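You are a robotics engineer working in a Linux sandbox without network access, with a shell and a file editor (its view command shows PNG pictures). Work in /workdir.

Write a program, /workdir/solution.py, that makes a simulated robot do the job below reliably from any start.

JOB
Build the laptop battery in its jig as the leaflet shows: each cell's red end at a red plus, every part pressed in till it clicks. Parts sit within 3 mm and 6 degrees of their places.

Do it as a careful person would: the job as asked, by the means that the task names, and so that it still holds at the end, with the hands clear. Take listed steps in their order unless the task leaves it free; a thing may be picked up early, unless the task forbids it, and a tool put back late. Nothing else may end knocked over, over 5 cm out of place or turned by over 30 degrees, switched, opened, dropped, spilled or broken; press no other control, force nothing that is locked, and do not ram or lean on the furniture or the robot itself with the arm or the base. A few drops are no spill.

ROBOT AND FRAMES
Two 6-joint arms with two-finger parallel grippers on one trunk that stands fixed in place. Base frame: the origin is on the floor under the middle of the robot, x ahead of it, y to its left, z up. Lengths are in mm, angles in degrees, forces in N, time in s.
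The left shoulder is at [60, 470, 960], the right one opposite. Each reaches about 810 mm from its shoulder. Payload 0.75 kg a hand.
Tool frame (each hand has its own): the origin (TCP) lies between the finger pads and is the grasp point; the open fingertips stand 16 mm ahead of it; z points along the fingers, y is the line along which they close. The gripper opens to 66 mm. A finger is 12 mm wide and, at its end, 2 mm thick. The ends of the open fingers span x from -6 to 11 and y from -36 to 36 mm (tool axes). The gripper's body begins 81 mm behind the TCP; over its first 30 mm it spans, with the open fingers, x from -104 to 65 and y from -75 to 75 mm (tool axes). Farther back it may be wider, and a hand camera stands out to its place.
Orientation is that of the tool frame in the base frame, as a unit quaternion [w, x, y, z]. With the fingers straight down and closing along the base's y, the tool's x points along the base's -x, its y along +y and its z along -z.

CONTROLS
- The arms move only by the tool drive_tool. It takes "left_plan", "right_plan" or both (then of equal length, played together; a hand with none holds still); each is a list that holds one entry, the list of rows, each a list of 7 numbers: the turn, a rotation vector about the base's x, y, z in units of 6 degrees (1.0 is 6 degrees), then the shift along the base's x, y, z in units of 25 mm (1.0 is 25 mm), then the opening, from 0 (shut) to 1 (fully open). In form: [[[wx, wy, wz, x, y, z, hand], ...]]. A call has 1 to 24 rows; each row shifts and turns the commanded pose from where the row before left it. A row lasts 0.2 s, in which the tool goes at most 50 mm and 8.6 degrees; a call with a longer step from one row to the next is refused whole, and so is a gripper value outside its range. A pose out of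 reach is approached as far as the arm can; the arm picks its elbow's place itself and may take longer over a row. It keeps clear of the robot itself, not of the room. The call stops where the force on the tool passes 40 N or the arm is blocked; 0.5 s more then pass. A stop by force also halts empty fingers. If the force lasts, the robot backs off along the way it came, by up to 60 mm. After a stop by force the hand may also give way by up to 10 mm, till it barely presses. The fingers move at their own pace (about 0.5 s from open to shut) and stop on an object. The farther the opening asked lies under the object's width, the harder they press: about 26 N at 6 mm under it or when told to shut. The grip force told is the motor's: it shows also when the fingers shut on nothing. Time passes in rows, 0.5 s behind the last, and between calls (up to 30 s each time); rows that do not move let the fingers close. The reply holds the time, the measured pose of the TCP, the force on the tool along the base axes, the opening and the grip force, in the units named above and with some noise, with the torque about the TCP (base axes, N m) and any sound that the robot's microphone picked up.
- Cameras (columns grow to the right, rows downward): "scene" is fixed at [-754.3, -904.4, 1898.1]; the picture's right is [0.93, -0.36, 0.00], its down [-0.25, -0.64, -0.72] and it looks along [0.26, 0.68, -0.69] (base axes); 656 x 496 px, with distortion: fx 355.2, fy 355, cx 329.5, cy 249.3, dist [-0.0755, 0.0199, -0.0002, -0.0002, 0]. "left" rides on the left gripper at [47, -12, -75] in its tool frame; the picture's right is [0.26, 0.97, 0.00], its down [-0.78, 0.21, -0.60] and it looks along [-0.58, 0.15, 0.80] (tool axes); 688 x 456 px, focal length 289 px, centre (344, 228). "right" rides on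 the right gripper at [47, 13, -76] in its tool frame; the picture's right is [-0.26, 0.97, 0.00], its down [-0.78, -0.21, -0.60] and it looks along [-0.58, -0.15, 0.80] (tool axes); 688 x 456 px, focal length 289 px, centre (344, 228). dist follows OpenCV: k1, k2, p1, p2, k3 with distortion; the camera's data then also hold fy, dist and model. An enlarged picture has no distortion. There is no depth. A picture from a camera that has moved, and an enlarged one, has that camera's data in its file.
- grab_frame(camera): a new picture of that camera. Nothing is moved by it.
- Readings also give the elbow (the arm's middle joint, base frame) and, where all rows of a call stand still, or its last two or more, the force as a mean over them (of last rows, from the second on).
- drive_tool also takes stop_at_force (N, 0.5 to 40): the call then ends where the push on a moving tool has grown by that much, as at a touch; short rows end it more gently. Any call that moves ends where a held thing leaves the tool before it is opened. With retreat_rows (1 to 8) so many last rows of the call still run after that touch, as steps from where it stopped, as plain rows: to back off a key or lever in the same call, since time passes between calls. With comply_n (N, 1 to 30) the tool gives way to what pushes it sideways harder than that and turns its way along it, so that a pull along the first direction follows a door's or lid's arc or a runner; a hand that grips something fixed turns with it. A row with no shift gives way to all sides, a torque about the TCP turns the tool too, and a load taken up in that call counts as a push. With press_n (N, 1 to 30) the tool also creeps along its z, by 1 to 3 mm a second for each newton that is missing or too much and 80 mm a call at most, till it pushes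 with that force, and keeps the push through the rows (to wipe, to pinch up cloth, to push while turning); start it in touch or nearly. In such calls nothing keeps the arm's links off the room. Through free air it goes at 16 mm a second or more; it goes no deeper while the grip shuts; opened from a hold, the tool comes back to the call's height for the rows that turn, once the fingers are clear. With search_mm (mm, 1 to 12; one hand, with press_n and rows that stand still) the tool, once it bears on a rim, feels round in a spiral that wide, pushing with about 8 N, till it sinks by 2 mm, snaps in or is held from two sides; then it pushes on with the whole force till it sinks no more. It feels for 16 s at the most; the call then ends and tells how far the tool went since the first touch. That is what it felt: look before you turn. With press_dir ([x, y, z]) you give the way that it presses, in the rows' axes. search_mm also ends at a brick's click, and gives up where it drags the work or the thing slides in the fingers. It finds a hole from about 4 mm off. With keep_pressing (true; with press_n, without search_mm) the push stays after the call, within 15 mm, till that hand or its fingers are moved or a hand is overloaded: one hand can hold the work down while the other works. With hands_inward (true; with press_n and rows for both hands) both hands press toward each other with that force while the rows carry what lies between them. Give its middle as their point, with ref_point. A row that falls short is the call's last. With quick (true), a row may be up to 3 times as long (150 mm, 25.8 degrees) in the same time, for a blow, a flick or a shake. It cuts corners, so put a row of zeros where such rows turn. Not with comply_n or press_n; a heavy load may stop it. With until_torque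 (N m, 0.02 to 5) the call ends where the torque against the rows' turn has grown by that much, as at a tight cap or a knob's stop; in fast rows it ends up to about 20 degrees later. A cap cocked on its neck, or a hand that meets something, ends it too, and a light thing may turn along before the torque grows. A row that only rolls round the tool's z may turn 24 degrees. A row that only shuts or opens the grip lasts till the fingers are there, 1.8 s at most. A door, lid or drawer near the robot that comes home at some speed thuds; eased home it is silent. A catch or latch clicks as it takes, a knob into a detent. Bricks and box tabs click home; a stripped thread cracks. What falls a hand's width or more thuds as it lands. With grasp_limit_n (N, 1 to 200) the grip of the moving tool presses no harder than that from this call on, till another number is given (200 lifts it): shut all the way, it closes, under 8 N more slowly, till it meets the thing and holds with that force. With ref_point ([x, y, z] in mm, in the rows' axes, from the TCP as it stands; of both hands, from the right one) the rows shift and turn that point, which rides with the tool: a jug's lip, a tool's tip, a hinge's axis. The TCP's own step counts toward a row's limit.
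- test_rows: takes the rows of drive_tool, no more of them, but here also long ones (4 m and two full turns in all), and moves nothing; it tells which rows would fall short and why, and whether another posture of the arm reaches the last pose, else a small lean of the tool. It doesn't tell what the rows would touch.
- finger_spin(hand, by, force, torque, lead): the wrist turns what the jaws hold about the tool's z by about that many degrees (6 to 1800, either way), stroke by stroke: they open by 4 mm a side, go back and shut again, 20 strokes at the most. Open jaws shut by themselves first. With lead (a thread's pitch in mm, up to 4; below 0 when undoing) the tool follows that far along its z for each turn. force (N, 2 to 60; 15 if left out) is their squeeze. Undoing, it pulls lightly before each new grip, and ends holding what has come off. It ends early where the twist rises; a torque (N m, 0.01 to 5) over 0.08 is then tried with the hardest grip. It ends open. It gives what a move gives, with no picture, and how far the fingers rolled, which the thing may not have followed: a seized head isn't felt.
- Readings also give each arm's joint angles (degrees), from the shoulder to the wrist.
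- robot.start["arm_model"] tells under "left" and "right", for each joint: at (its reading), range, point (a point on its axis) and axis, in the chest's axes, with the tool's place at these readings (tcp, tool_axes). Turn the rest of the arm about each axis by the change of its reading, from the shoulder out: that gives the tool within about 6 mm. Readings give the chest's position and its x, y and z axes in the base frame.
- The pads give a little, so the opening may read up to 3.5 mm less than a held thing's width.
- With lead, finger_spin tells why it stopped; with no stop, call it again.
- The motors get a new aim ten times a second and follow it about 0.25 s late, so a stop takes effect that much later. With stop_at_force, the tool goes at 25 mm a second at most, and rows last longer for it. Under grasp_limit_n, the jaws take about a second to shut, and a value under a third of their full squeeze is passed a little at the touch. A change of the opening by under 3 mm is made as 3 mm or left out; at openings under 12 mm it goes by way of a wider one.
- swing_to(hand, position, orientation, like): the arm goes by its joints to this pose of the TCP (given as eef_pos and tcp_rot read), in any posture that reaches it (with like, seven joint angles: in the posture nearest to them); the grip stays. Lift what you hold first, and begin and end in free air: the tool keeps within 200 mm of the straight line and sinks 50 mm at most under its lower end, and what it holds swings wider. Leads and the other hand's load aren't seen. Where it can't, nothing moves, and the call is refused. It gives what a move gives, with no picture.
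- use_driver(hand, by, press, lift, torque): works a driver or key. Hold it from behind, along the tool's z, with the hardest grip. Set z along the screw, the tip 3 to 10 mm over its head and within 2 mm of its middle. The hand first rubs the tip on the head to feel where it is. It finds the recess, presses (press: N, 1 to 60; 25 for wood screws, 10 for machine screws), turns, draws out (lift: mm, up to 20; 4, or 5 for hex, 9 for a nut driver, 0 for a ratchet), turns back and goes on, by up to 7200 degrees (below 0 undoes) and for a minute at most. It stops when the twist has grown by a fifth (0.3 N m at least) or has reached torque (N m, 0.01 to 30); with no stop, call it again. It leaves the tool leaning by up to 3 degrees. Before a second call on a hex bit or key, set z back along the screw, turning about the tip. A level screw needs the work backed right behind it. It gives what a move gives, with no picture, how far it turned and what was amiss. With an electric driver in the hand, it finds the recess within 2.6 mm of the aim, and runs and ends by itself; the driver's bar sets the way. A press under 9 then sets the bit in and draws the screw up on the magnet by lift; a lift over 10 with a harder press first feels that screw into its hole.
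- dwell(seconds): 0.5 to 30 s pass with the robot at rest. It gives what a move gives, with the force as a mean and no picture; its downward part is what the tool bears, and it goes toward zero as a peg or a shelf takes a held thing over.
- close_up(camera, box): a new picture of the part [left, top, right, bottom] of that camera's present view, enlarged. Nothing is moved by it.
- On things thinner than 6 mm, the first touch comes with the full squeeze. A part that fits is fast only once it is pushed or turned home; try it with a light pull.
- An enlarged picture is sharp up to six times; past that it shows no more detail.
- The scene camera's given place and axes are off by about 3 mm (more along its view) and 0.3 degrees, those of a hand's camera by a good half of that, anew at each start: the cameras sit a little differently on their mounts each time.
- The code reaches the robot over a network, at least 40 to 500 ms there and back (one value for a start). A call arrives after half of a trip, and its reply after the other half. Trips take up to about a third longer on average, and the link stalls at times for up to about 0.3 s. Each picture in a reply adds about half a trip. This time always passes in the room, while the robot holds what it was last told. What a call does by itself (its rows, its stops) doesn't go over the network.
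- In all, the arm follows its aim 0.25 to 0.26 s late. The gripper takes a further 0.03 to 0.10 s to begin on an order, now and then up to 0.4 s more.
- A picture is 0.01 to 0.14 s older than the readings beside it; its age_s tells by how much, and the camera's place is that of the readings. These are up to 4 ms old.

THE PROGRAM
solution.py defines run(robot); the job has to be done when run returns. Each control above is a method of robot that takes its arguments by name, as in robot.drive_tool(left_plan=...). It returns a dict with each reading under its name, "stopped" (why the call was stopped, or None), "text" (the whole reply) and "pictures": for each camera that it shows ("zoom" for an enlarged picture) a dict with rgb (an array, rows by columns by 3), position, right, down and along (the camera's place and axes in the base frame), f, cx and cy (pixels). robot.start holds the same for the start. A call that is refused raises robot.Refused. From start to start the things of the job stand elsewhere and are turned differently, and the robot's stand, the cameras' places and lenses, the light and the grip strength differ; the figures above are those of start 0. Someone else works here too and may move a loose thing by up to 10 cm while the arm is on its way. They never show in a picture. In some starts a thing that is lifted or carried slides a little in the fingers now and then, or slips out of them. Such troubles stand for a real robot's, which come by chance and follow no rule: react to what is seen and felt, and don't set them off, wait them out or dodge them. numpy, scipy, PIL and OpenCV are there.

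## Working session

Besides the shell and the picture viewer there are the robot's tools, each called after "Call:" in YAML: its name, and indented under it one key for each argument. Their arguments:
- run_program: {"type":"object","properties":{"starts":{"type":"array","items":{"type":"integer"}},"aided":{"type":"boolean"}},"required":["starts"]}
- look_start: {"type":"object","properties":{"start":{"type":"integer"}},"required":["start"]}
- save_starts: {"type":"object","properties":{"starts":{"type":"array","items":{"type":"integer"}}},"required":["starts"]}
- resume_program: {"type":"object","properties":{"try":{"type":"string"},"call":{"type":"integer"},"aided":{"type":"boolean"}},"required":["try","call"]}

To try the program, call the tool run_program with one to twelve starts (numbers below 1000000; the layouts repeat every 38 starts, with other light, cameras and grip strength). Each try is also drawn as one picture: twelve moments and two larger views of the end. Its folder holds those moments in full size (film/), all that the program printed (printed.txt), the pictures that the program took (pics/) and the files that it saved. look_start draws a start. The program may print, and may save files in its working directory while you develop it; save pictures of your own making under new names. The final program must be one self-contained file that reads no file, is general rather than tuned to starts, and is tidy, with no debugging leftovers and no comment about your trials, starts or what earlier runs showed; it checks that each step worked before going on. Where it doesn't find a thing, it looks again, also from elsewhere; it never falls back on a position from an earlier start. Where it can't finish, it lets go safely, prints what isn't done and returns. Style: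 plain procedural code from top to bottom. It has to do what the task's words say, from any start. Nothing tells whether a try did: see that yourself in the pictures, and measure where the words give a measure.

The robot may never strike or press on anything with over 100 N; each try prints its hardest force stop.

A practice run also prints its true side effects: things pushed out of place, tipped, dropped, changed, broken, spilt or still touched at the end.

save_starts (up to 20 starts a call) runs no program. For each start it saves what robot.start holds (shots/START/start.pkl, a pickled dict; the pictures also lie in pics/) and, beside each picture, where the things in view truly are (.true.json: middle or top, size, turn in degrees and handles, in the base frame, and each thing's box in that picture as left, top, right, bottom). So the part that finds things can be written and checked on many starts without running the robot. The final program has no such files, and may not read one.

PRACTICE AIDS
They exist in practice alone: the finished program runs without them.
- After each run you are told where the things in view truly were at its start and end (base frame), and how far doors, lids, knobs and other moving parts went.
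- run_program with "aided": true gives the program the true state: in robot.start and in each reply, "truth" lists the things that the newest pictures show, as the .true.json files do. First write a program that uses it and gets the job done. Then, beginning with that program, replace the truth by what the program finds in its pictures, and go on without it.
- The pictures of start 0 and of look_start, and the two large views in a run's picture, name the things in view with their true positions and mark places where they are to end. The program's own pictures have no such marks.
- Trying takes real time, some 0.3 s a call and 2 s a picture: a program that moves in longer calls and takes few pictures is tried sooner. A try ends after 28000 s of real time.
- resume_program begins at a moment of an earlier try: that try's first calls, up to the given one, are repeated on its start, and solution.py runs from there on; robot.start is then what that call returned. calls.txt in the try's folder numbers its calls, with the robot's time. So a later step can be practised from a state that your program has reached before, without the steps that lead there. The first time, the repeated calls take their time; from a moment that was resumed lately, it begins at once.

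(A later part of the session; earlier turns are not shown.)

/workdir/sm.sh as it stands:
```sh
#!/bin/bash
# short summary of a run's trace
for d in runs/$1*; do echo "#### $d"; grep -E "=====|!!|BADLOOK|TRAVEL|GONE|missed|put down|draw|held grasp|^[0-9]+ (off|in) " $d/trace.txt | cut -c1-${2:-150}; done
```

```bash
cd /workdir && awk '$1>=44 && $1<=180' runs/021_start3/trace.txt | grep -vE ' look |settle|spot' | cut -c1-210
```

```text
45    search [-102.23  314.66  189.32] left 66 ['cell']
49    seen controller share 0.92 seen 152 sur 0.1 paint 0.92/1.00 [ -83.7    59.8    82.23  102.05 -286.08    1.9 ] true [102, -286, 2] -161.0/90
49 evidence 2.238566179708626
51    seen controller share 0.89 seen 358 sur 0.7 paint 0.90/1.00 [ -81.55   58.69   83.83  102.01 -285.99    2.36] true [102, -286, 2] -161.0/90
51 evidence 4.520083123302087
51 off 354.3441158106261 0 0
51 PLAN controller [ 102.01 -285.99    2.36] 6.0 r w18 tip[2, 0, 0] a[1.0, -0.0, 0.0] | l w5 tip[0, 33, 4] a[-0.0, -0.7, -0.7] @[-96, 44, 65]
55    pick share 0.97 seen 188 sur 0.4 paint 0.89/0.84 [ 101.81 -286.13    2.01] true [102, -286, 2] -161.0/90
64    held first_grasp share 0.94 seen 282 sur 0.3 paint 0.88/0.79 w 17.0 d [-0.06 -0.09  0.01] [-0.37 -0.12  0.18] at [ 102.7  -283.04   30.16] true [103, -283, 31] -162.0/90
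64 PLAN controller [ 102.7  -283.04   30.16] 5.6 r w18 tip[2, 2, 0] a[1.0, 0.0, -0.0] | l w5 tip[0, 33, 4] a[-0.0, -0.7, -0.7] @[-96, 44, 65]
65   !! [] stopped in row 18 (right hand): the held thing left the tool; the commanded pose is now the measured one right [  9.66 -54.54  68.93] [ 1.5  0.  -0.4]
66    held first_grasp share 0.14 seen 95 sur 1.8 paint -0.30/0.18 w 0.0 d [-0.18 -0.85  1.38] [-0.76  0.17  0.06] at [ 12.53 -56.16  70.22] true [37, -28, 11] 173.0/89
66    held grasp share 0.29 seen 129 sur 6.6 paint -0.26/0.13 w 0.0 d [-1.09 12.93 -6.64] [-2.14  0.3   0.97] at [ 13.75 -56.22  69.09] true [37, -28, 11] 173.0/89
66    held grasp share 0.38 seen 110 sur 6.9 paint -0.28/0.25 w 0.0 d [-1.77 69.34  2.9 ] [7.59 0.52 5.6 ] at [  4.64 -50.83  67.08] true [37, -28, 11] 173.0/89
70    seen controller share 0.94 seen 126 sur 0.7 paint 0.87/0.82 [ 74.4   74.4  -78.18  36.99 -27.48   8.25] true [37, -28, 11] 173.0/89
70 evidence 1.873788878173185
72    seen controller share 0.93 seen 362 sur 3.9 paint 0.91/0.82 [ 69.77  74.27 -81.58  37.15 -27.9   10.69] true [37, -28, 11] 173.0/89
72 evidence 3.8602801671832476
72 off 92.37483507329632 0 0
72 PLAN controller [ 37.15 -27.9   10.69] 6.3 r w18 tip[4, 25, 0] a[1.0, 0.3, 0.0] | l w5 tip[0, -33, 4] a[0.0, 0.7, -0.7] @[-94, 44, 65]
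75    pick share 0.95 seen 190 sur 0.3 paint 0.83/0.63 [ 36.92 -27.98  10.98] true [37, -28, 11] 173.0/89
82    held first_grasp share 0.94 seen 166 sur 0.4 paint 0.81/0.58 w 17.0 d [ 0.21 -0.35  0.06] [-0.55 -0.01  0.12] at [ 35.58 -27.25  38.49] true [36, -27, 39] 173.0/89
82 PLAN controller [ 35.58 -27.25  38.49] 5.8 r w18 tip[3, 25, 0] a[1.0, 0.3, -0.0] | l w5 tip[0, -33, 4] a[0.0, 0.7, -0.7] @[-98, 224, 65]
83   !! [] stopped in row 10 (right hand): the held thing left the tool; the commanded pose is now the measured one right [37.1  40.97 62.31] [2.7 3.  0.7]
84    held first_grasp share 0.19 seen 98 sur 3.0 paint -0.31/0.24 w 0.0 d [ 0.77 -2.85  0.8 ] [1.43 0.65 1.34] at [17.19 24.69 66.23] true [42, 8, 12] -133.0/90
84    held grasp share 0.32 seen 159 sur 5.3 paint -0.08/0.23 w 0.0 d [-1.66 11.38 -1.76] [ -5.52  -1.49 -10.07] at [22.57 26.   78.58] true [42, 8, 12] -133.0/90
84    held grasp share 0.41 seen 71 sur 14.7 paint 0.19/0.25 w 0.0 d [   3.51 -110.55    3.52] [ 5.3   1.53 48.3 ] at [18.86 28.96 19.33] true [42, 8, 12] -133.0/90
87    seen controller share 0.90 seen 138 sur 1.4 paint 0.84/0.68 [-97.98  49.02 108.78  41.05   8.87  15.97] true [42, 8, 12] -133.0/90
87 evidence 2.2834407177440044
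89    seen controller share 0.94 seen 320 sur 5.8 paint 0.86/0.75 [-99.39  45.25 107.34  42.01   8.17  11.84] true [42, 8, 12] -133.0/90
89 evidence 3.5691603885762646
89 off 61.65867327217672 0 0
89 PLAN controller [42.01  8.17 11.84] 6.7 r w18 tip[4, -25, 0] a[1.0, -0.3, 0.0] | l w5 tip[0, 34, 4] a[-0.0, -0.5, -0.9] @[-97, 134, 65]
93    pick share 0.96 seen 157 sur 0.2 paint 0.78/0.53 [41.91  8.21 12.03] true [42, 8, 12] -133.0/90
100    held first_grasp share 0.95 seen 169 sur 0.1 paint 0.81/0.61 w 17.0 d [ 0.6  -0.24  0.09] [-0.11  0.06  0.1 ] at [41.27  7.08 39.61] true [42, 7, 40] -133.0/90
100 PLAN controller [41.27  7.08 39.61] 6.1 r w18 tip[4, -25, 0] a[1.0, -0.3, 0.0] | l w5 tip[0, 34, 4] a[-0.0, -0.5, -0.9] @[-98, 224, 65]
103    held first_grasp share 0.93 seen 167 sur 0.2 paint 0.82/0.63 w 17.0 d [ 0.26 -0.46 -0.  ] [-0.13 -0.03  0.39] at [-97.21 223.62  64.89] true [-97, 223, 65] 142.0/61
107    offer share 0.83 seen 161 sur 0.8 paint 0.40/0.56 [-0.31  1.03  0.41 -0.55 -0.28 -0.17] [-97.2  223.01  65.14] true [-97, 223, 65] 142.0/61
109    offer share 0.81 seen 183 sur 0.8 paint 0.40/0.56 [-0.47  0.88  0.45 -0.47 -0.44 -0.31] [-97.14 222.86  64.99] true [-97, 223, 65] 142.0/61
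120    held first_grasp share 0.92 seen 156 sur 0.2 paint 0.37/0.38 w 3.7 d [-0.3   1.22 -0.32] [ 0.47 -0.02 -0.58] at [-96.99 223.49  64.36] true [-97, 223, 64] 142.0/61
120 PLAN controller [-96.99 223.49  64.36] 5.3 l w5 tip[0, 33, 3] a[0.0, -0.5, -0.9] | r w5 tip[0, 0, 3] a[0.0, 0.7, -0.7] @[-104, 34, 65]
123    held first_grasp share 0.91 seen 156 sur 0.2 paint 0.30/0.38 w 3.7 d [-0.35  0.95 -0.42] [ 0.53 -0.05 -0.47] at [-104.97   34.98   66.98] true [-105, 35, 67] 106.0/44
127    offer share 0.80 seen 241 sur 0.3 paint 0.23/0.81 [ 0.41 -0.14 -0.06 -0.13 -0.51 -0.3 ] [-105.11   34.4    66.87] true [-105, 35, 67] 106.0/44
129    offer share 0.79 seen 281 sur 0.7 paint 0.33/0.88 [ 0.69 -0.05 -0.13 -0.4  -0.41 -0.87] [-105.7    34.32   66.65] true [-105, 35, 67] 106.0/44
140    held first_grasp share 0.87 seen 181 sur 0.5 paint 0.32/0.44 w 3.7 d [-0.48 -0.2   0.19] [-0.54  0.09 -0.2 ] at [-106.12   34.06   66.71] true [-106, 34, 67] 106.0/45
140 PLAN controller [-106.12   34.06   66.71] 1.5 r w5 tip[0, 0, 2] a[-0.0, 0.7, -0.7]
143    held first_grasp share 0.83 seen 179 sur 0.6 paint 0.38/0.25 w 3.7 d [-1.11 -0.07 -0.25] [-0.47  0.14 -0.14] at [20.62  2.63 40.16] true [20, 3, 40] 90.0/7
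143        shell share 0.76 seen 622 sur 0.0 [ 0.    0.    0.02 -0.02  0.08 -0.  ]
151      lower want [ 2.86 -2.25  3.99] is [ 3.1  -0.21  0.    0.1  -1.56  4.55] F [-7.3 -3.3  4.1]
152      lower want [-0.  -0.5  3. ] is [ 0.55  0.24 -0.07  1.04 -0.3   2.06] F [-4.6 -4.6  4.7]
153    held first_grasp share 0.86 seen 167 sur 0.3 paint 0.46/0.25 w 3.7 d [-0.71 -0.44  0.44] [-0.04  0.05 -0.1 ] at [22.56  0.29 14.45] true [23, 0, 14] 90.0/1
153 in 0.9352646617046738
159    seen controller share 0.85 seen 144 sur 1.4 paint 0.42/0.24 [ 1.28 92.41  4.08 22.8  -0.01  6.86] true [22, 0, 13] 90.0/0
159 evidence 0.0
161    seen controller share 0.76 seen 310 sur 0.0 paint 0.75/0.53 [   2.76    0.84 -179.85   22.52   -0.08   12.46] true [22, 0, 13] 90.0/0
161 evidence 0.5433233610108223
161 off 1.0868741970840752 0 0
171      touch [22.52 -0.08 21.46] tip [21.86  0.39 22.63] F [0.6 1.1 4.4]
172      push 5.0 tip [21.89  0.55 22.22] F [-0.7 -2.2  8.9]
173      push 9.5 tip [21.94  0.64 22.21] F [-0.7 -2.2 12.9]
174   !! ['heard: snap'] None right [21.68  0.25 21.1 ] [ 0.5 -2.1 13.7]
174      push 14.0 tip [21.68  0.25 21.1 ] F [ 0.5 -2.1 13.7]
179    seen controller share 0.74 seen 121 sur 0.1 paint 0.68/0.36 [  -9.34    0.31 -179.26   21.98   -0.06   10.12] true [22, 0, 12] 90.0/0
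179 evidence 1.9461399801968744
179 off 2.168116457456884 1 1
179 ========= controller [22.  0. 12.] cpu 42 t 417.5
```

```bash
cd /workdir && ./sm.sh 021_start7 | grep -vE "off|snap"; awk '$1>=275 && $1<=400' runs/021_start3/trace.txt | grep -vE ' look |spot|shell' | cut -c1-180
```

```text
#### runs/021_start7
75        look l [-34.  43.  66. -37.  52. -25.] share 1.00 seen 20 sur 0.4 [ 0.01  0.05 -0.03 -0.26  0.01  0.05] BADLOOK
77        look l [-35.  47.  61. -36.  52. -27.] share 1.00 seen 18 sur 0.1 [ 0.    0.03 -0.02 -0.15 -0.    0.02] BADLOOK
90        look l [-36.  51.  59. -38.  49. -25.] share 1.00 seen 34 sur 0.4 [-0.    0.05 -0.04 -0.23 -0.01  0.06] BADLOOK
99 in 2.319331945806756
107 ========= controller [22.  0. 12.] cpu 67 t 339.2
143        look r [ 34.  52.  67. -36.  33. 135.] share 0.46 seen 13 sur 0.0 [ 0.   -0.    0.   -0.01 -0.01 -0.  ] BADLOOK
152        look r [  41.   60.   47.  -33.   45. -146.] share 1.00 seen 40 sur 2.7 [ 0.   -0.07  0.01  0.54  0.01 -0.4 ] BADLOOK
209        look r [  39.   30.  108.   -5.   75. -122.] share 0.90 seen 40 sur 0.3 [ 0.02 -0.01 -0.01  0.04  0.    0.29] BADLOOK
216        look r [ 42.  12. 137. -22.  37. 122.] share 1.00 seen 36 sur 0.0 [-0.    0.    0.01 -0.07 -0.02 -0.01] BADLOOK
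225        look r [ 41.  12. 138. -24.  36. 123.] share 1.00 seen 22 sur 0.2 [-0.01 -0.   -0.01  0.09 -0.17 -0.04] BADLOOK
264 in 1.5159887833642878
272 ========= connector [37.   0.  11.5] cpu 182 t 917.9
302 in 1.9672251570470987
311 ========= plate [ -4.5 -35.5  12. ] cpu 189 t 999.3
341 in 2.464920116253548
353 ========= plate [-4.5 35.5 12. ] cpu 196 t 1092.3
379 in 1.6063071803471605
419   !! [] stopped in row 3 (right hand): the held thing left the tool; the commanded pose is now the measured one right [  7.19 -66.15  30.97] [1.8 
420    held grasp share 1.00 seen 45 sur 3.4 paint 0.34/0.26 w 0.0 d [-0.03 -7.12  0.39] [0.06 0.87 2.72] at [  8.2  -68.57  27.88] true [7, -71, 12] 
424    held grasp share 0.74 seen 50 sur 17.6 paint 0.37/0.28 w 0.0 d [ -0.16 -12.44   1.52] [5.13 1.07 7.22] at [  7.29 -69.22  37.52] true [7, -71, 
424    held grasp share 1.00 seen 53 sur 6.2 paint 0.48/0.33 w 0.0 d [ 0.12  0.52 -1.18] [ 4.98  0.85 20.51] at [  7.08 -69.31  24.22] true [7, -71, 1
432 in 1.8515350313564327
502 ========= cell [  6.5 -71.   12. ] cpu 220 t 1369.1
531 in 2.829327964592454
572 ========= cell [ 6.5  0.  12. ] cpu 232 t 1509.0
598 in 1.1717896347097814
616 ========= cell [ 6.5 71.  12. ] cpu 242 t 1589.2
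646 in 0.8158755592996437
669 ========= cell [-15.5 -71.   12. ] cpu 252 t 1702.2
699 in 1.1709591292773993
723 ========= cell [-15.5   0.   12. ] cpu 263 t 1813.9
749 in 1.37453590172001
769 ========= cell [-15.5  71.   12. ] cpu 273 t 1904.9
795 in 3.473697404576117
808 ========= lid [ 0.   0.  18.5] cpu 279 t 1979.6
276    held first_grasp share 0.90 seen 129 sur 0.1 paint 0.45/0.47 w 3.1 d [-0.31  0.33 -0.1 ] [-0.08 -0.07 -0.09] at [ -40.03 -176.37   39.32] true [-40, -176, 39] -90.0/3
276 PLAN plate [ -40.03 -176.37   39.32] 0.2 r w4 tip[0, 0, 1] a[0.0, 0.0, -1.0]
279    held first_grasp share 0.88 seen 129 sur 0.7 paint 0.23/0.35 w 3.1 d [-1.43  0.94 -0.34] [ 0.1   0.1  -0.14] at [ -4.46 -35.74  32.71] true [-5, -35, 33] 90.0/0
282        settle [ 0.34 -0.7  -0.35  3.61  0.22  5.41]
284        settle [ 0.13 -0.28  0.37  2.15 -0.27  2.63]
286        settle [-0.3   0.79 -0.08 -4.09  0.06 -5.72]
288        settle [-0.03  0.05 -0.03 -2.13 -0.5  -2.44]
289      lower want [0.  0.  4.5] is [-0.    0.21  0.02 -2.57 -0.45  2.86] F [ 0.1 -0.7  4.7]
290      lower want [ 0.   0.  -1.5] is [ 0.16  0.03  0.2  -1.56 -0.19  1.11] F [-3.6 -5.1 10.5]
291    held first_grasp share 0.72 seen 108 sur 2.8 paint 0.26/0.24 w 3.1 d [-2.03  2.81 -0.92] [-0.23  0.01 -0.32] at [ -6.21 -35.33  13.5 ] true [-6, -35, 14] 90.0/5
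291 in 2.830598879909404
292      push 5.0 tip [ -5.66 -35.2   13.48] F [ 0.5 -0.4 10.9]
293      push 9.5 tip [ -5.54 -35.05  13.29] F [ 2.2  0.3 15.1]
294      push 14.0 tip [ -5.49 -35.06  13.1 ] F [ 4.3  1.9 16.2]
295   !! ['heard: snap'] None right [ -5.06 -35.16  11.88] [ 1.1 -0.2 16.8]
295      push 18.5 tip [ -5.06 -35.16  11.88] F [ 1.1 -0.2 16.8]
301    seen plate share 0.71 seen 132 sur 1.6 paint 0.68/0.47 [  0.49   0.31  90.38  -2.98 -35.66  14.  ] true [-5, -36, 12] 90.0/0
301 off 2.68914992615163 1 0
306        settle [ 0.11 -0.04  0.03  0.63 -0.45  0.49]
308        settle [-0.13  0.02  0.05 -0.39 -0.05  0.45]
309      touch [ -2.98 -35.66  23.  ] tip [ -3.37 -35.68  23.17] F [2.1 0.5 4.4]
310      push 5.0 tip [ -3.46 -35.72  22.16] F [ 1.7 -0.4  5.4]
311      push 9.5 tip [ -3.49 -35.72  22.02] F [-0.5 -1.   9.1]
312      push 14.0 tip [ -3.37 -35.69  21.92] F [ 3.   1.4 13.3]
313      push 18.5 tip [ -3.37 -35.8   21.81] F [ 2.5  1.5 15.8]
314      push 23.0 tip [ -3.29 -35.69  21.76] F [ 3.7  0.5 18.4]
315      push 27.5 tip [ -3.22 -35.69  21.59] F [ 3.4  1.2 21.1]
316      push 32.0 tip [ -3.21 -35.79  21.59] F [ 1.9  0.5 23.5]
321    seen plate share 0.81 seen 165 sur 0.0 paint 0.59/0.68 [  1.28   0.45 -89.84  -2.22 -38.14  30.19] true [-5, -36, 12] 90.0/0
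323    seen plate share 0.88 seen 216 sur 0.0 paint 0.72/0.63 [ -0.92   0.96  90.06  -4.36 -35.6   12.63] true [-5, -36, 12] 90.0/0
323 off 0.6661251565894095 1 1
323 ========= plate [ -4.5 -35.5  12. ] cpu 59 t 675.0
325    seen plate share 0.76 seen 93 sur 0.2 paint 0.72/1.00 [   6.66   -6.9    89.88  -39.91 -224.19    7.8 ] true [-40, -225, 9] -90.0/0
327    seen plate share 0.80 seen 227 sur 0.8 paint 0.71/1.00 [   8.05   -5.84   89.31  -40.12 -223.63    9.09] true [-40, -225, 9] -90.0/0
327 off 262.92544912874706 0 0
327 PLAN plate [ -40.12 -223.63    9.09] 0.1 r w4 tip[0, 0, 1] a[0.0, 0.0, -1.0]
330    pick share 0.78 seen 137 sur 5.4 paint 0.60/0.95 [ -40.15 -224.83    9.09] true [-40, -225, 9] -90.0/0
333        settle [-0.17  0.16 -0.17 -0.35 -0.59 -0.87]
337    held first_grasp share 0.81 seen 121 sur 0.2 paint 0.33/0.47 w 3.1 d [-0.58  0.1  -0.02] [-0.3  -0.04 -0.12] at [ -38.65 -224.52   40.13] true [-39, -224, 40] -90.0/7
337 PLAN plate [ -38.65 -224.52   40.13] 0.5 r w4 tip[0, 1, 0] a[-0.0, 0.0, -1.0]
341    held first_grasp share 0.87 seen 123 sur 0.6 paint 0.23/0.35 w 3.1 d [-1.36 -0.02 -0.44] [-0.12  0.07 -0.13] at [-4.7  35.73 30.55] true [-5, 36, 31] 90.0/2
344        settle [ 0.59 -0.69 -0.45  4.46  0.97  6.33]
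346        settle [ 0.03 -0.4   0.16  2.92 -1.23  5.23]
348        settle [ 0.24 -0.32 -0.37  1.8  -0.22  2.49]
350        settle [-0.56  0.75  0.56 -7.03  0.68 -8.8 ]
351      lower want [0.  0.  4.5] is [-0.63  0.77  0.72 -7.13  0.39  1.48] F [-8.2 -7.9  9.1]
352      lower want [ 0.   0.  -1.5] is [-0.48  0.68  0.61 -6.15  0.7  -0.21] F [-5.1 -5.8 12.1]
353    held first_grasp share 0.85 seen 115 sur 1.5 paint 0.28/0.18 w 3.1 d [-1.72  1.7  -0.45] [-0.17  0.01 -0.26] at [-10.9   35.93  11.99] true [-11, 36, 12] 90.0/1
353 in 6.530097420479895
354 PLAN plate [-10.53  37.32  33.93] 0.7 r w4 tip[0, 1, 0] a[-0.0, -0.0, -1.0]
356    held first_grasp share 0.90 seen 123 sur 1.5 paint 0.23/0.35 w 3.1 d [-1.6   2.04 -0.6 ] [-0.23  0.07 -0.16] at [-5.68 34.3  31.79] true [-6, 35, 32] 90.0/1
359        settle [ 0.32 -0.59 -0.37  4.13  0.27  6.59]
361        settle [ 0.4  -0.41 -0.16  1.97  0.06  3.69]
363        settle [ 0.12 -0.37  0.28  2.22 -0.22  3.91]
365        settle [ 0.14 -0.42 -0.1   2.28 -0.49  3.44]
366      lower want [0.  0.  4.5] is [ 0.13  0.07 -0.13 -0.12  0.2   5.58] F [ 3.1  0.  16.7]
367      lower want [ 0.   0.  -1.5] is [ 0.2  -0.03 -0.12  0.1   0.46  5.27] F [-1.3 -4.3 22.3]
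368    held first_grasp share 0.65 seen 109 sur 1.9 paint 0.26/0.24 w 3.1 d [-1.61  1.18 -1.01] [-0.05 -0.19 -0.21] at [-4.7  36.15 17.64] true [-4, 36, 18] 89.0/18
368 in 5.953255806128389
369 PLAN plate [-5.66 36.38 33.14] 0.7 r w4 tip[0, 1, 0] a[-0.0, -0.0, -1.0]
372    held first_grasp share 0.67 seen 127 sur 3.3 paint 0.39/0.29 w 3.1 d [-1.23  3.11 -1.29] [ 0.21 -0.3  -0.24] at [-5.29 34.   31.98] true [-6, 35, 33] -91.0/18
375        settle [ 0.16 -0.03 -0.26  0.84  0.01  0.96]
377        settle [-0.16 -0.02  0.16  0.21 -0.2   0.29]
378      lower want [-0.   0.7  5.5] is [-0.34  0.11  0.24  0.24  0.33  5.57] F [0.8 0.6 3.1]
379      lower want [-0.   0.7  2. ] is [-0.29  0.06  0.25  0.3   0.25  5.06] F [ 0.4 -1.   7.1]
380    held first_grasp share 0.62 seen 121 sur 2.8 paint 0.42/0.24 w 3.1 d [-1.17  2.49 -1.05] [ 0.55 -0.33 -0.15] at [-4.66 35.83 16.97] true [-5, 37, 18] -91.0/16
380    held grasp share 0.89 seen 123 sur 2.7 paint 0.15/0.17 w 3.1 d [-0.7  20.39  0.15] [ 0.58 -0.06 -1.28] at [-4.74 36.12 18.09] true [-5, 37, 18] -91.0/16
380 in 10.701243142064426
381 PLAN plate [-4.49 37.17 36.19] 1.2 r w4 tip[0, 0, -1] a[-0.0, -0.3, -0.9]
383    held first_grasp share 0.88 seen 122 sur 0.1 paint 0.17/0.06 w 3.1 d [-0.18 -0.21  0.09] [-0.1  0.1 -0. ] at [-5.2  32.81 29.72] true [-6, 33, 30] -90.0/2
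386        settle [ 0.12 -0.16  0.08 -0.23  0.84  0.73]
388        settle [ 0.07  0.18  0.16 -0.23 -0.21  0.41]
389      lower want [ 0.  -0.7  6. ] is [ 0.14  0.17  0.26 -0.8  -0.6   5.82] F [0.5 2.  3. ]
390      lower want [ 0.  -0.7  3. ] is [ 0.17  0.12  0.38 -0.22 -0.76  3.22] F [1.2 3.1 2.5]
391    held first_grasp share 0.91 seen 116 sur 0.1 paint 0.16/0.11 w 3.1 d [0.08 0.46 0.07] [ 0.16  0.02 -0.04] at [-5.32 35.09 14.97] true [-5, 35, 15] -90.0/1
391 in 1.0065282444641026
396    seen plate share 0.80 seen 129 sur 0.5 paint 0.62/0.58 [ 0.84  0.47 89.81 -4.45 35.07 13.24] true [-5, 35, 14] -90.0/0
396 off 1.597880206361831 0 0
```

```bash
cd /workdir && sed -n 340,346p runs/021_start3/calls.txt | cut -c1-400; awk '$1>=360 && $1<=505' runs/021_start7/trace.txt | grep -vE ' look |spot|shell|settle' | cut -c1-180
```

```text
340 716.4 s drive_tool
341 716.5 s grab_frame
342 718.5 s drive_tool
343 719.4 s swing_to
344 720.3 s swing_to
345 721.2 s swing_to
346 722.1 s swing_to
361    pick share 0.97 seen 119 sur 1.2 paint 0.81/0.94 [-98.62 143.72   8.96] true [-99, 144, 9] -58.0/179
370    held first_grasp share 0.94 seen 129 sur 1.1 paint 0.86/0.86 w 16.9 d [ 0.02 -0.55  0.07] [-0.44  0.1   0.63] at [-97.47 143.93  38.76] true [-98, 144, 39] -58.0/180
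370 PLAN cell [-97.47 143.93  38.76] 1.4 l w18 tip[0, -1, -1] a[-0.3, -0.3, -0.9]
373    held first_grasp share 0.93 seen 130 sur 0.5 paint 0.70/0.71 w 16.9 d [0.15 0.32 0.57] [-0.32  0.15  0.21] at [  4.81 -70.65  45.27] true [5, -71, 46] -90.0/164
377      lower want [-3.53  2.35 13.98] is [-3.53  0.03  0.17  0.07  1.5  14.65] F [-8.4 11.3  2.2]
378      lower want [0.  0.5 4. ] is [-0.13 -0.02 -0.12 -0.38  0.01  4.08] F [-8.4 10.9  1. ]
379    held first_grasp share 0.93 seen 108 sur 1.3 paint 0.72/0.75 w 16.9 d [0.01 0.47 0.03] [ 0.33 -0.06 -0.75] at [  5.96 -70.03  16.77] true [6, -71, 16] -90.0/165
379 in 1.6063071803471605
388    seen cell share 0.97 seen 110 sur 0.5 paint 0.77/0.81 [ -1.85 -15.     0.2    6.86 -70.9   12.55] true [7, -72, 12] -90.0/176
388 off 1.6376261440224658 0 0
396      touch [  6.86 -70.9   21.55] tip [  7.02 -71.79  21.62] F [0.1 1.1 4. ]
397      push 5.0 tip [  7.21 -71.76  21.19] F [0.9 2.4 6.6]
398      push 9.5 tip [  7.18 -71.89  21.1 ] F [-2.4 -1.8 10.3]
399      push 14.0 tip [  6.92 -71.67  20.91] F [-2.8 -3.1 13.9]
400      push 18.5 tip [  7.02 -71.67  20.91] F [-1.9 -1.3 16.7]
401      push 23.0 tip [  6.9  -71.65  20.82] F [ 0.4  0.7 18.6]
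402   !! ['heard: snap'] None right [  6.93 -71.67  20.82] [-1.9 -2.  20.4]
402      push 27.5 tip [  6.93 -71.67  20.82] F [-1.9 -2.  20.4]
407    seen cell share 0.99 seen 91 sur 1.8 paint 0.68/0.69 [  0.15   0.    -0.     6.8  -69.66  14.96] true [7, -71, 12] -90.0/180
409    seen cell share 0.91 seen 198 sur 1.1 paint 0.66/0.78 [  3.07  -0.    -0.22   6.74 -69.84  14.34] true [7, -71, 12] -90.0/180
409 off 4.249619389878878 1 1
409 PLAN cell [  6.74 -69.84  14.34] 2.0 r w18 tip[0, 0, -1] a[0.0, -0.0, -1.0]
413    pick share 0.99 seen 102 sur 0.2 paint 0.67/0.72 [  6.74 -69.61  14.49] true [7, -71, 12] -90.0/180
419   !! [] stopped in row 3 (right hand): the held thing left the tool; the commanded pose is now the measured one right [  7.19 -66.15  30.97] [1.8 0.4 0.2]
420    held first_grasp share 0.65 seen 69 sur 2.5 paint 0.51/0.32 w 0.0 d [-0.01 -1.74  1.81] [0.04 0.2  0.  ] at [  7.51 -68.75  30.58] true [7, -71, 12] -90.0/180
420    held grasp share 1.00 seen 45 sur 3.4 paint 0.34/0.26 w 0.0 d [-0.03 -7.12  0.39] [0.06 0.87 2.72] at [  8.2  -68.57  27.88] true [7, -71, 12] -90.0/180
420 PLAN cell [  8.2  -68.57  27.88] 0.0 r w1 tip[-1, 2, 3] a[-0.0, 0.1, -1.0]
422    held first_grasp share 0.66 seen 47 sur 2.6 paint 0.46/0.18 w 0.0 d [ 0.12  0.29 -0.82] [ 0.95 -0.53  0.06] at [  9.68 -65.94  60.04] true [7, -71, 12] -90.0/180
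422 PLAN cell [  9.68 -65.94  60.04] 0.0 r w1 tip[0, 1, 3] a[0.0, 0.1, -1.0]
424    held first_grasp share 0.47 seen 45 sur 7.3 paint 0.41/0.30 w 0.0 d [-0.38 -1.47  2.75] [-0.47  0.81  0.05] at [  6.98 -74.86  44.66] true [7, -71, 12] -90.0/180
424    held grasp share 0.74 seen 50 sur 17.6 paint 0.37/0.28 w 0.0 d [ -0.16 -12.44   1.52] [5.13 1.07 7.22] at [  7.29 -69.22  37.52] true [7, -71, 12] -90.0/180
424    held grasp share 1.00 seen 53 sur 6.2 paint 0.48/0.33 w 0.0 d [ 0.12  0.52 -1.18] [ 4.98  0.85 20.51] at [  7.08 -69.31  24.22] true [7, -71, 12] -90.0/180
430      lower want [-3.53  2.35 13.98] is [-3.59 -0.15 -0.19 -0.23  2.81 14.84] F [ 6.9 10.3 -3.7]
431      lower want [-0.   0.5 -1.5] is [-0.03 -0.3  -0.06  0.11 -0.27 -0.94] F [ 6.4  9.4 -3.1]
432    held first_grasp share 0.72 seen 53 sur 2.3 paint 0.58/0.28 w 0.0 d [ 0.27 -0.06 -2.11] [-0.16 -0.44 -0.03] at [  6.05 -71.09  11.09] true [7, -71, 12] -90.0/180
432 in 1.8515350313564327
433      push 5.0 tip [  3.42 -76.61  33.77] F [ 3.9  5.4 -2.5]
434      push 9.5 tip [  2.97 -79.13  31.93] F [ 2.9  4.1 -1.4]
435      push 14.0 tip [  1.73 -79.64  30.69] F [2.1 4.2 1.1]
436      push 18.5 tip [  0.45 -80.99  29.88] F [0.7 1.7 2.5]
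442    seen cell share 1.00 seen 90 sur 1.6 paint 0.69/0.69 [ -0.69   0.    -0.11   6.23 -69.41  13.88] true [7, -71, 12] -90.0/180
442 off 2.791844229104347 0 0
448      touch [  6.23 -69.41  22.88] tip [  6.58 -69.18  23.96] F [0.6 1.6 3.2]
449      push 5.0 tip [  5.73 -70.72  21.18] F [-5.2 -5.2  4.7]
450      push 9.5 tip [  5.81 -70.73  21.09] F [0.1 1.9 7.8]
451      push 14.0 tip [  5.8  -70.73  21.  ] F [-3.6 -4.2 11.4]
452      push 18.5 tip [  5.91 -70.71  20.99] F [-4.1 -3.4 16. ]
453      push 23.0 tip [  5.92 -70.78  20.88] F [-1.5 -1.4 18.6]
454      push 27.5 tip [  5.92 -70.87  20.88] F [-3.6 -4.3 20.5]
455      push 32.0 tip [  5.92 -70.88  20.79] F [-1.3 -0.5 24. ]
460    seen cell share 0.99 seen 91 sur 0.7 paint 0.63/0.69 [  0.27   0.     0.02   6.31 -69.39  15.49] true [7, -71, 12] -90.0/180
462    seen cell share 0.93 seen 164 sur 2.8 paint 0.75/0.88 [ -0.96   0.     0.07   6.67 -70.37  12.41] true [7, -71, 12] -90.0/180
462 off 1.1639258051969763 0 1
468      touch [  6.67 -47.62  21.41] tip [  6.72 -47.72  22.43] F [1.1 2.3 2.2]
469      push 5.0 tip [  6.51 -48.16  21.33] F [-4.3 -6.   6.1]
470      push 9.5 tip [  6.51 -48.17  21.24] F [-5.1 -6.1 10.5]
471      push 14.0 tip [  6.59 -48.17  21.14] F [ 0.1 -0.6 13.7]
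472      push 18.5 tip [  6.61 -48.13  21.15] F [-0.8 -0.8 16.9]
473      push 23.0 tip [  6.67 -48.12  21.05] F [ 3.7  6.6 19.3]
474      push 27.5 tip [  6.67 -48.12  21.05] F [ 0.6  2.  21. ]
475      push 32.0 tip [  6.58 -48.11  20.95] F [-3.6 -4.6 23.4]
480    seen cell share 0.97 seen 93 sur 2.0 paint 0.69/0.72 [  0.09  -0.     0.06   6.28 -69.49  15.06] true [7, -71, 12] -90.0/180
482    seen cell share 0.87 seen 202 sur 2.2 paint 0.77/0.83 [ -1.     0.     0.01   6.58 -70.47  12.4 ] true [7, -71, 12] -90.0/180
482 off 1.1021251080929537 0 2
488      touch [  6.58 -93.22  21.4 ] tip [  7.46 -94.39  21.93] F [1.2 1.8 2.8]
489      push 5.0 tip [  7.45 -94.23  21.32] F [-3.  -3.   7.4]
490      push 9.5 tip [  7.44 -94.23  21.23] F [-2.1 -2.7 11.5]
491      push 14.0 tip [  7.44 -94.28  21.16] F [-2.5 -1.7 13.1]
492      push 18.5 tip [  7.47 -94.3   21.16] F [-1.8 -2.4 15.9]
493      push 23.0 tip [  7.48 -94.28  21.02] F [ 1.6  2.4 18.2]
494      push 27.5 tip [  7.48 -94.29  20.93] F [ 0.5 -0.2 22.6]
495      push 32.0 tip [  7.47 -94.19  20.93] F [ 2.7  4.5 24.8]
500    seen cell share 0.97 seen 91 sur 2.1 paint 0.77/0.69 [  0.13   0.    -0.03   6.28 -69.64  15.14] true [7, -71, 12] -90.0/180
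502    seen cell share 0.86 seen 202 sur 2.2 paint 0.82/0.81 [ -0.94   0.     0.03   6.59 -70.56  12.47] true [7, -71, 12] -90.0/180
502 off 1.0989972537364077 0 3
502 ========= cell [  6.5 -71.   12. ] cpu 220 t 1369.1
```

```bash
cd /workdir && awk '$1>=105 && $1<=272' runs/021_start7/trace.txt | grep -vE ' look |spot|shell|settle' | cut -c1-230; awk '$1>=828' runs/021_start3/trace.txt | grep -vE ' look |spot|shell' | cut -c1-180
```

```text
107    seen controller share 0.95 seen 145 sur 0.1 paint 0.68/0.35 [   0.24    0.36 -179.89   22.27   -0.04   11.62] true [22, 0, 12] -90.0/0
107 evidence 0.03241540691105338
107 off 0.7360698960102422 1 0
107 ========= controller [22.  0. 12.] cpu 67 t 339.2
109    seen connector share 0.72 seen 57 sur 6.6 paint -0.22/0.23 [  0.43 104.92   1.35 -19.81   0.33   7.1 ] 
111    seen connector share 0.44 seen 77 sur 0.7 paint 0.56/0.50 [  2.43   4.33 -88.58 -13.21 -41.71   3.71] true [-79, -367, -3] -67.0/90
114    seen connector share 0.53 seen 218 sur 1.5 paint 0.28/0.67 [  1.17  76.93   1.96 -22.69 -13.32  24.24] 
116    search [-97.24 -68.28 247.3 ] left 167 ['connector']
118    search [ 24.73  38.14 183.25] left 140 ['connector']
124    search [-18.78 -76.98 172.88] left 132 ['connector']
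129    search [-16.78  51.44 168.2 ] left 120 ['connector']
131    search [ 56.68 110.   168.26] left 119 ['connector']
136    search [ -25.46 -135.91  190.05] left 116 ['connector']
139    search [106.18 -53.75 179.2 ] left 110 ['connector']
141    seen connector share 0.53 seen 40 sur 0.1 paint 0.59/1.00 [  74.15   69.8   -68.27  303.8  -202.41   -2.45] 
143    seen connector share 0.47 seen 112 sur 3.6 paint 0.54/1.00 [  -0.04   -2.95   -2.18  294.28 -195.02    0.33] 
146    seen connector share 0.51 seen 207 sur 0.0 paint 0.71/1.00 [   1.64   91.2    -2.57  300.7  -195.38   -2.43] 
148    search [ 189.51 -237.09  249.45] left 167 ['connector']
150    search [ 223.99 -293.33  265.27] left 144 ['connector']
152    search [ 248.79 -112.1   150.52] left 120 ['connector']
154    search [ 218.18 -258.74  162.45] left 120 ['connector']
160    search [ -4.83  10.72 186.17] left 111 ['connector']
165    search [  19.07 -173.18  176.62] left 103 ['connector']
170    search [-14.53  39.98 171.26] left 100 ['connector']
175    search [  26.99 -127.1   173.58] left 96 ['connector']
177    search [ -0.49 -40.27 185.34] left 95 ['connector']
183    search [-11.83 102.81 169.84] left 94 ['connector']
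185    search [-89.64  39.51 171.5 ] left 90 ['connector']
190    search [ 75.12 -85.47 176.18] left 88 ['connector']
195    search [ 30.59  31.6  167.76] left 88 ['connector']
200    search [ 214.05 -344.21  261.73] left 87 ['connector']
202    search [ 234.06 -366.57  272.28] left 84 ['connector']
204    search [ 196.5  -389.61  276.01] left 80 ['connector']
207    search [ -34.56 -334.59  155.26] left 75 ['connector']
209    seen connector share 0.98 seen 61 sur 0.1 paint 0.76/1.00 [ -18.7    90.41   18.02  -79.92 -367.17   -2.45] true [-79, -367, -3] -67.0/90
209 evidence -0.9107135049055621
211    seen connector share 0.94 seen 137 sur 0.0 paint 0.76/1.00 [  18.16  -87.14   18.49  -79.8  -366.99   -2.33] true [-79, -367, -3] -67.0/90
211 evidence 1.8759286585890087
211 off 391.3967551140262 0 0
211 PLAN connector [ -79.8  -366.99   -2.33] 4.0 r w17 tip[-1, 0, 0] a[-1.0, -0.3, 0.0] | l w31 tip[0, 0, 1] a[0.3, 0.0, -1.0] @[111, -25, 65]
216    pick share 0.98 seen 82 sur 0.2 paint 0.85/0.95 [ -79.74 -367.01   -2.15] true [-79, -367, -3] -67.0/90
225    held first_grasp share 0.97 seen 73 sur 1.7 paint 0.76/0.64 w 15.8 d [-1.63 -1.11 -0.36] [-0.59 -0.16  0.43] at [ -78.81 -365.63   28.01] true [-78, -365, 28] -66.0/91
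225 PLAN connector [ -78.81 -365.63   28.01] 3.9 r w17 tip[-2, 0, 0] a[-1.0, -0.2, 0.0] | l w31 tip[0, 0, 1] a[0.3, 0.0, -1.0] @[111, -25, 65]
228    held first_grasp share 0.97 seen 71 sur 0.5 paint 0.43/0.59 w 15.8 d [ 0.17  1.36 -0.01] [-0.45 -0.03 -0.12] at [110.43 -25.35  63.44] true [111, -25, 63] 168.0/30
233    offer share 1.00 seen 51 sur 0.3 paint 0.33/0.67 [-0.37 -0.26  0.56 -0.31 -0.01 -0.27] [110.66 -25.21  63.09] true [111, -25, 63] 168.0/30
235    offer share 1.00 seen 62 sur 0.4 paint 0.47/0.60 [-0.36 -0.27  0.65 -0.22  0.2  -0.41] [110.86 -25.4   63.07] true [111, -25, 63] 168.0/30
241        refused [-38.41  46.19  71.16 -51.37  39.58 102.43]
249    held first_grasp share 0.92 seen 66 sur 0.8 paint 0.35/0.69 w 29.9 d [ 0.4  -0.5  -0.02] [0.45 0.03 0.45] at [111.1  -26.24  63.  ] true [111, -26, 63] 168.0/30
249 PLAN connector [111.1  -26.24  63.  ] 0.0 l w31 tip[-1, 0, 1] a[0.2, 0.0, -1.0]
252    held first_grasp share 0.96 seen 67 sur 2.0 paint 0.69/0.60 w 29.9 d [ 0.29 -2.59 -0.23] [0.75 0.14 0.28] at [36.18 -0.64 31.33] true [37, 0, 31] -89.0/1
262      lower want [-0.  0.  3.] is [ 0.17  0.03 -0.2  -0.52 -0.27  2.63] F [ 1.2 -0.8  2.5]
263      lower want [-0.   0.  -1.5] is [ 0.04 -0.05 -0.2  -0.32 -0.48  1.31] F [-2.1  3.   6.7]
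264    held first_grasp share 1.00 seen 43 sur 1.5 paint 0.20/0.43 w 29.9 d [-0.15 -1.35  0.01] [ 0.93 -0.07  0.27] at [36.83 -0.62 12.71] true [37, 0, 13] -89.0/2
264 in 1.5159887833642878
265      push 5.0 tip [36.5  -0.56 13.04] F [-3.   5.3  9.4]
266   !! ['heard: snap'] None left [36.51 -0.31 12.04] [ 2.7 -1.1 11.2]
266      push 9.5 tip [36.51 -0.31 12.04] F [ 2.7 -1.1 11.2]
272    seen connector share 1.00 seen 60 sur 0.3 paint 0.81/0.82 [ 1.37 -0.36  0.87 37.02  0.31 11.28] true [37, 0, 12] -89.0/0
272 evidence 2.0
272 off 0.7157009880951557 1 0
272 ========= connector [37.   0.  11.5] cpu 182 t 917.9
{'OPENBLAS_NUM_THREADS': '1', 'OMP_NUM_THREADS': '1'} 2
828    seen lid share 1.00 seen 265 sur 0.3 paint 0.87/0.84 [   1.62    0.41 -155.12  166.23  -48.72    6.72] true [166, -49, 7] -65.0/0
828 evidence -1.3957374826171698
831    seen lid share 0.99 seen 552 sur 0.2 paint 0.94/1.00 [ -0.06  -0.33  24.83 166.22 -48.92   6.09] true [166, -49, 7] -65.0/0
831 evidence 3.2437131825855494
831 off 219.02708843829106 0 0
831 PLAN lid [166.22 -48.92   6.09] 1.4 r w56 tip[0, -30, -1] a[0.0, -0.0, -1.0]
836    pick share 0.95 seen 220 sur 2.0 paint 0.80/0.63 [166.4  -49.02   6.85] true [166, -49, 7] -65.0/0
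839        settle [ 0.31 -0.26 -0.02  0.14 -0.54  0.43]
843    held first_grasp share 0.94 seen 232 sur 0.2 paint 0.77/0.57 w 55.8 d [0.21 0.4  0.55] [-0.03  0.26 -0.23] at [165.96 -49.58  35.23] true [166, -49, 35] -66.0/0
843 PLAN lid [165.96 -49.58  35.23] 0.0 r w56 tip[0, -29, -3] a[0.0, -0.0, -1.0]
847    held first_grasp share 0.95 seen 233 sur 3.7 paint 0.73/0.50 w 55.8 d [-0.11 -3.13  0.36] [-0.07  0.18  2.73] at [ 2.13 -1.59 40.03] true [2, -1, 39] -90.0/5
850        settle [ 0.04  0.12 -0.2   0.27 -0.16  0.25]
852        settle [-0.1   0.02  0.09 -0.26 -0.24 -0.39]
853      lower want [-0.  0.  5.] is [ 0.07 -0.1   0.08  0.13  0.42  6.28] F [ 2.8 -0.4  4.1]
854      lower want [-0.   0.  -1.5] is [ 0.12 -0.12  0.08  0.56  0.34  1.9 ] F [-0.4 -1.6  9. ]
855    held first_grasp share 0.96 seen 233 sur 2.8 paint 0.68/0.40 w 55.8 d [-0.2  -2.36  0.41] [-0.    0.23  2.23] at [ 0.41  0.35 20.9 ] true [0, 1, 20] -90.0/0
855 in 4.206261830078539
856 PLAN lid [ 0.72  0.26 40.56] 0.0 r w56 tip[0, -29, -1] a[-0.0, 0.0, -1.0]
858    held first_grasp share 0.95 seen 233 sur 2.8 paint 0.73/0.50 w 55.8 d [-0.26 -2.34  0.43] [-0.02  0.25  2.22] at [-0.38 -0.67 40.47] true [-1, 0, 39] -90.0/1
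861        settle [-0.04  0.1   0.06 -0.07 -0.18 -0.67]
862      lower want [-0. -0.  5.] is [ 0.21 -0.13  0.1  -0.07  0.46  6.62] F [ 1.1 -0.2  3.3]
863      lower want [-0.  -0.  -1.5] is [ 0.18 -0.08  0.14  0.06  0.31  2.05] F [ 0.  -1.6  8.5]
864    held first_grasp share 0.96 seen 232 sur 2.4 paint 0.70/0.43 w 55.8 d [-0.2  -1.69  0.42] [0.03 0.24 1.86] at [ 0.11  0.35 20.87] true [0, 1, 20] -90.0/0
864 in 4.075254578150244
865 PLAN lid [ 0.35 -0.09 41.44] 0.0 r w56 tip[0, -29, -2] a[-0.0, 0.0, -1.0]
867    held first_grasp share 0.93 seen 232 sur 2.7 paint 0.75/0.53 w 55.8 d [-0.19 -1.73  0.41] [-0.01  0.21  1.95] at [-0.59 -0.53 39.99] true [-1, 0, 39] -90.0/1
870        settle [ 0.02  0.02 -0.17 -0.31 -0.01  0.2 ]
871      lower want [0.  0.7 5. ] is [ 0.07  0.03 -0.04  0.14  0.53  6.08] F [ 1.4 -0.1  4.5]
872      lower want [ 0.   0.7 -1.5] is [ 0.11 -0.08  0.    0.91  0.57  2.04] F [-1.8 -1.7  7.8]
873    held first_grasp share 0.97 seen 232 sur 2.2 paint 0.68/0.40 w 55.8 d [-0.16 -0.99  0.42] [0.07 0.24 1.49] at [ 0.79  0.67 20.99] true [0, 1, 20] -90.0/0
873 in 4.339542063687915
874 PLAN lid [ 0.64  0.55 41.35] 0.0 r w56 tip[0, -29, -2] a[-0.0, 0.0, -1.0]
876    held first_grasp share 0.95 seen 232 sur 2.6 paint 0.73/0.50 w 55.8 d [-0.2  -1.1   0.39] [0.06 0.19 1.66] at [ 0.85  0.19 41.72] true [1, 1, 41] -90.0/1
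879        settle [-0.01 -0.09  0.04  0.04 -0.41 -0.14]
880      lower want [ 0.  -0.7  5. ] is [ 0.16 -0.22  0.11 -0.75 -0.34  8.04] F [-0.8 -1.5  7.7]
881      lower want [ 0.  -0.7 -1.5] is [ 0.31 -0.3   0.11  0.03  0.51  1.84] F [ 0.2 -0.5  6.4]
882    held first_grasp share 0.97 seen 232 sur 2.1 paint 0.67/0.40 w 55.8 d [-0.17 -0.52  0.48] [0.08 0.27 1.24] at [ 0.1   0.51 20.75] true [0, 1, 20] -90.0/0
882 in 4.104331668090661
885 put down [ 98.07 -35.13  21.78]
890    seen lid share 0.99 seen 287 sur 0.4 paint 0.90/0.94 [-0.05  0.38 -0.9  98.15 -1.53  6.55] true [98, -1, 7] -91.0/0
890 evidence 1.5202587466806203
893    seen lid share 0.94 seen 550 sur 0.0 paint 0.94/1.00 [-0.14  0.09 -0.94 98.2  -1.4   6.37] true [98, -1, 7] -91.0/0
893 evidence 2.6149051011025013
893 off 100.90342726436255 0 0
893 PLAN lid [98.2  -1.4   6.37] 0.3 r w56 tip[0, -30, -1] a[0.0, -0.0, -1.0]
896    pick share 1.00 seen 321 sur 1.2 paint 0.82/0.72 [98.24 -1.89  6.95] true [98, -1, 7] -91.0/0
899        settle [ 0.1  -0.16  0.18  0.05  1.12  2.1 ]
901        settle [-0.03  0.02  0.01  0.   -0.06 -0.28]
905    held first_grasp share 0.96 seen 341 sur 0.4 paint 0.64/0.61 w 55.8 d [-0.59 -0.14 -0.22] [0.02 0.13 0.32] at [98.21 -2.16 34.24] true [98, -2, 34] -91.0/0
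905 PLAN lid [98.21 -2.16 34.24] 0.0 r w56 tip[0, -30, -2] a[0.0, -0.0, -1.0]
907    held first_grasp share 0.97 seen 341 sur 0.4 paint 0.68/0.58 w 55.8 d [-0.62 -0.13 -0.22] [0.02 0.13 0.31] at [-0.91 -1.02 41.82] true [-1, -1, 41] -90.0/1
910        settle [-0.06 -0.01 -0.2   0.6  -0.61  0.17]
912        settle [-0.06  0.2   0.34 -0.01 -0.09 -0.06]
914        settle [ 0.02 -0.23 -0.06 -0.03  0.03  0.1 ]
915      lower want [ 0.  -0.7  5. ] is [ 0.05 -0.24 -0.01 -0.1  -0.1   4.62] F [1.8 0.8 2.5]
916      lower want [ 0.  -0.7 -1.5] is [ 0.14 -0.34  0.01  0.27  0.33  2.28] F [-0.2  0.4  7.9]
917    held first_grasp share 0.96 seen 341 sur 0.3 paint 0.63/0.52 w 55.8 d [-0.52 -0.02 -0.21] [0.03 0.13 0.31] at [ 0.08  0.31 20.88] true [0, 1, 20] -90.0/1
917 in 2.4966508079290186
918      push 5.0 tip [  0.09 -29.86  18.82] F [ 1.5  0.3 10.5]
919      push 9.5 tip [ -0.18 -30.03  18.04] F [-2.3 -2.6 12.4]
920      push 14.0 tip [ -0.35 -30.14  17.6 ] F [ 0.1 -0.7 15. ]
921   !! ['heard: snap'] None right [ -0.22 -30.22  16.89] [-0.8 -1.5 16.9]
921      push 18.5 tip [ -0.22 -30.22  16.89] F [-0.8 -1.5 16.9]
927    seen lid share 0.95 seen 241 sur 0.1 paint 0.77/0.56 [ 0.07 -0.8  -0.07 -0.27  0.11 18.88] true [0, 1, 19] -90.0/0
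927 evidence 1.70221570791775
927 off 0.5427144352954654 1 0
927 ========= lid [ 0.   0.  18.5] cpu 152 t 1840.0
```

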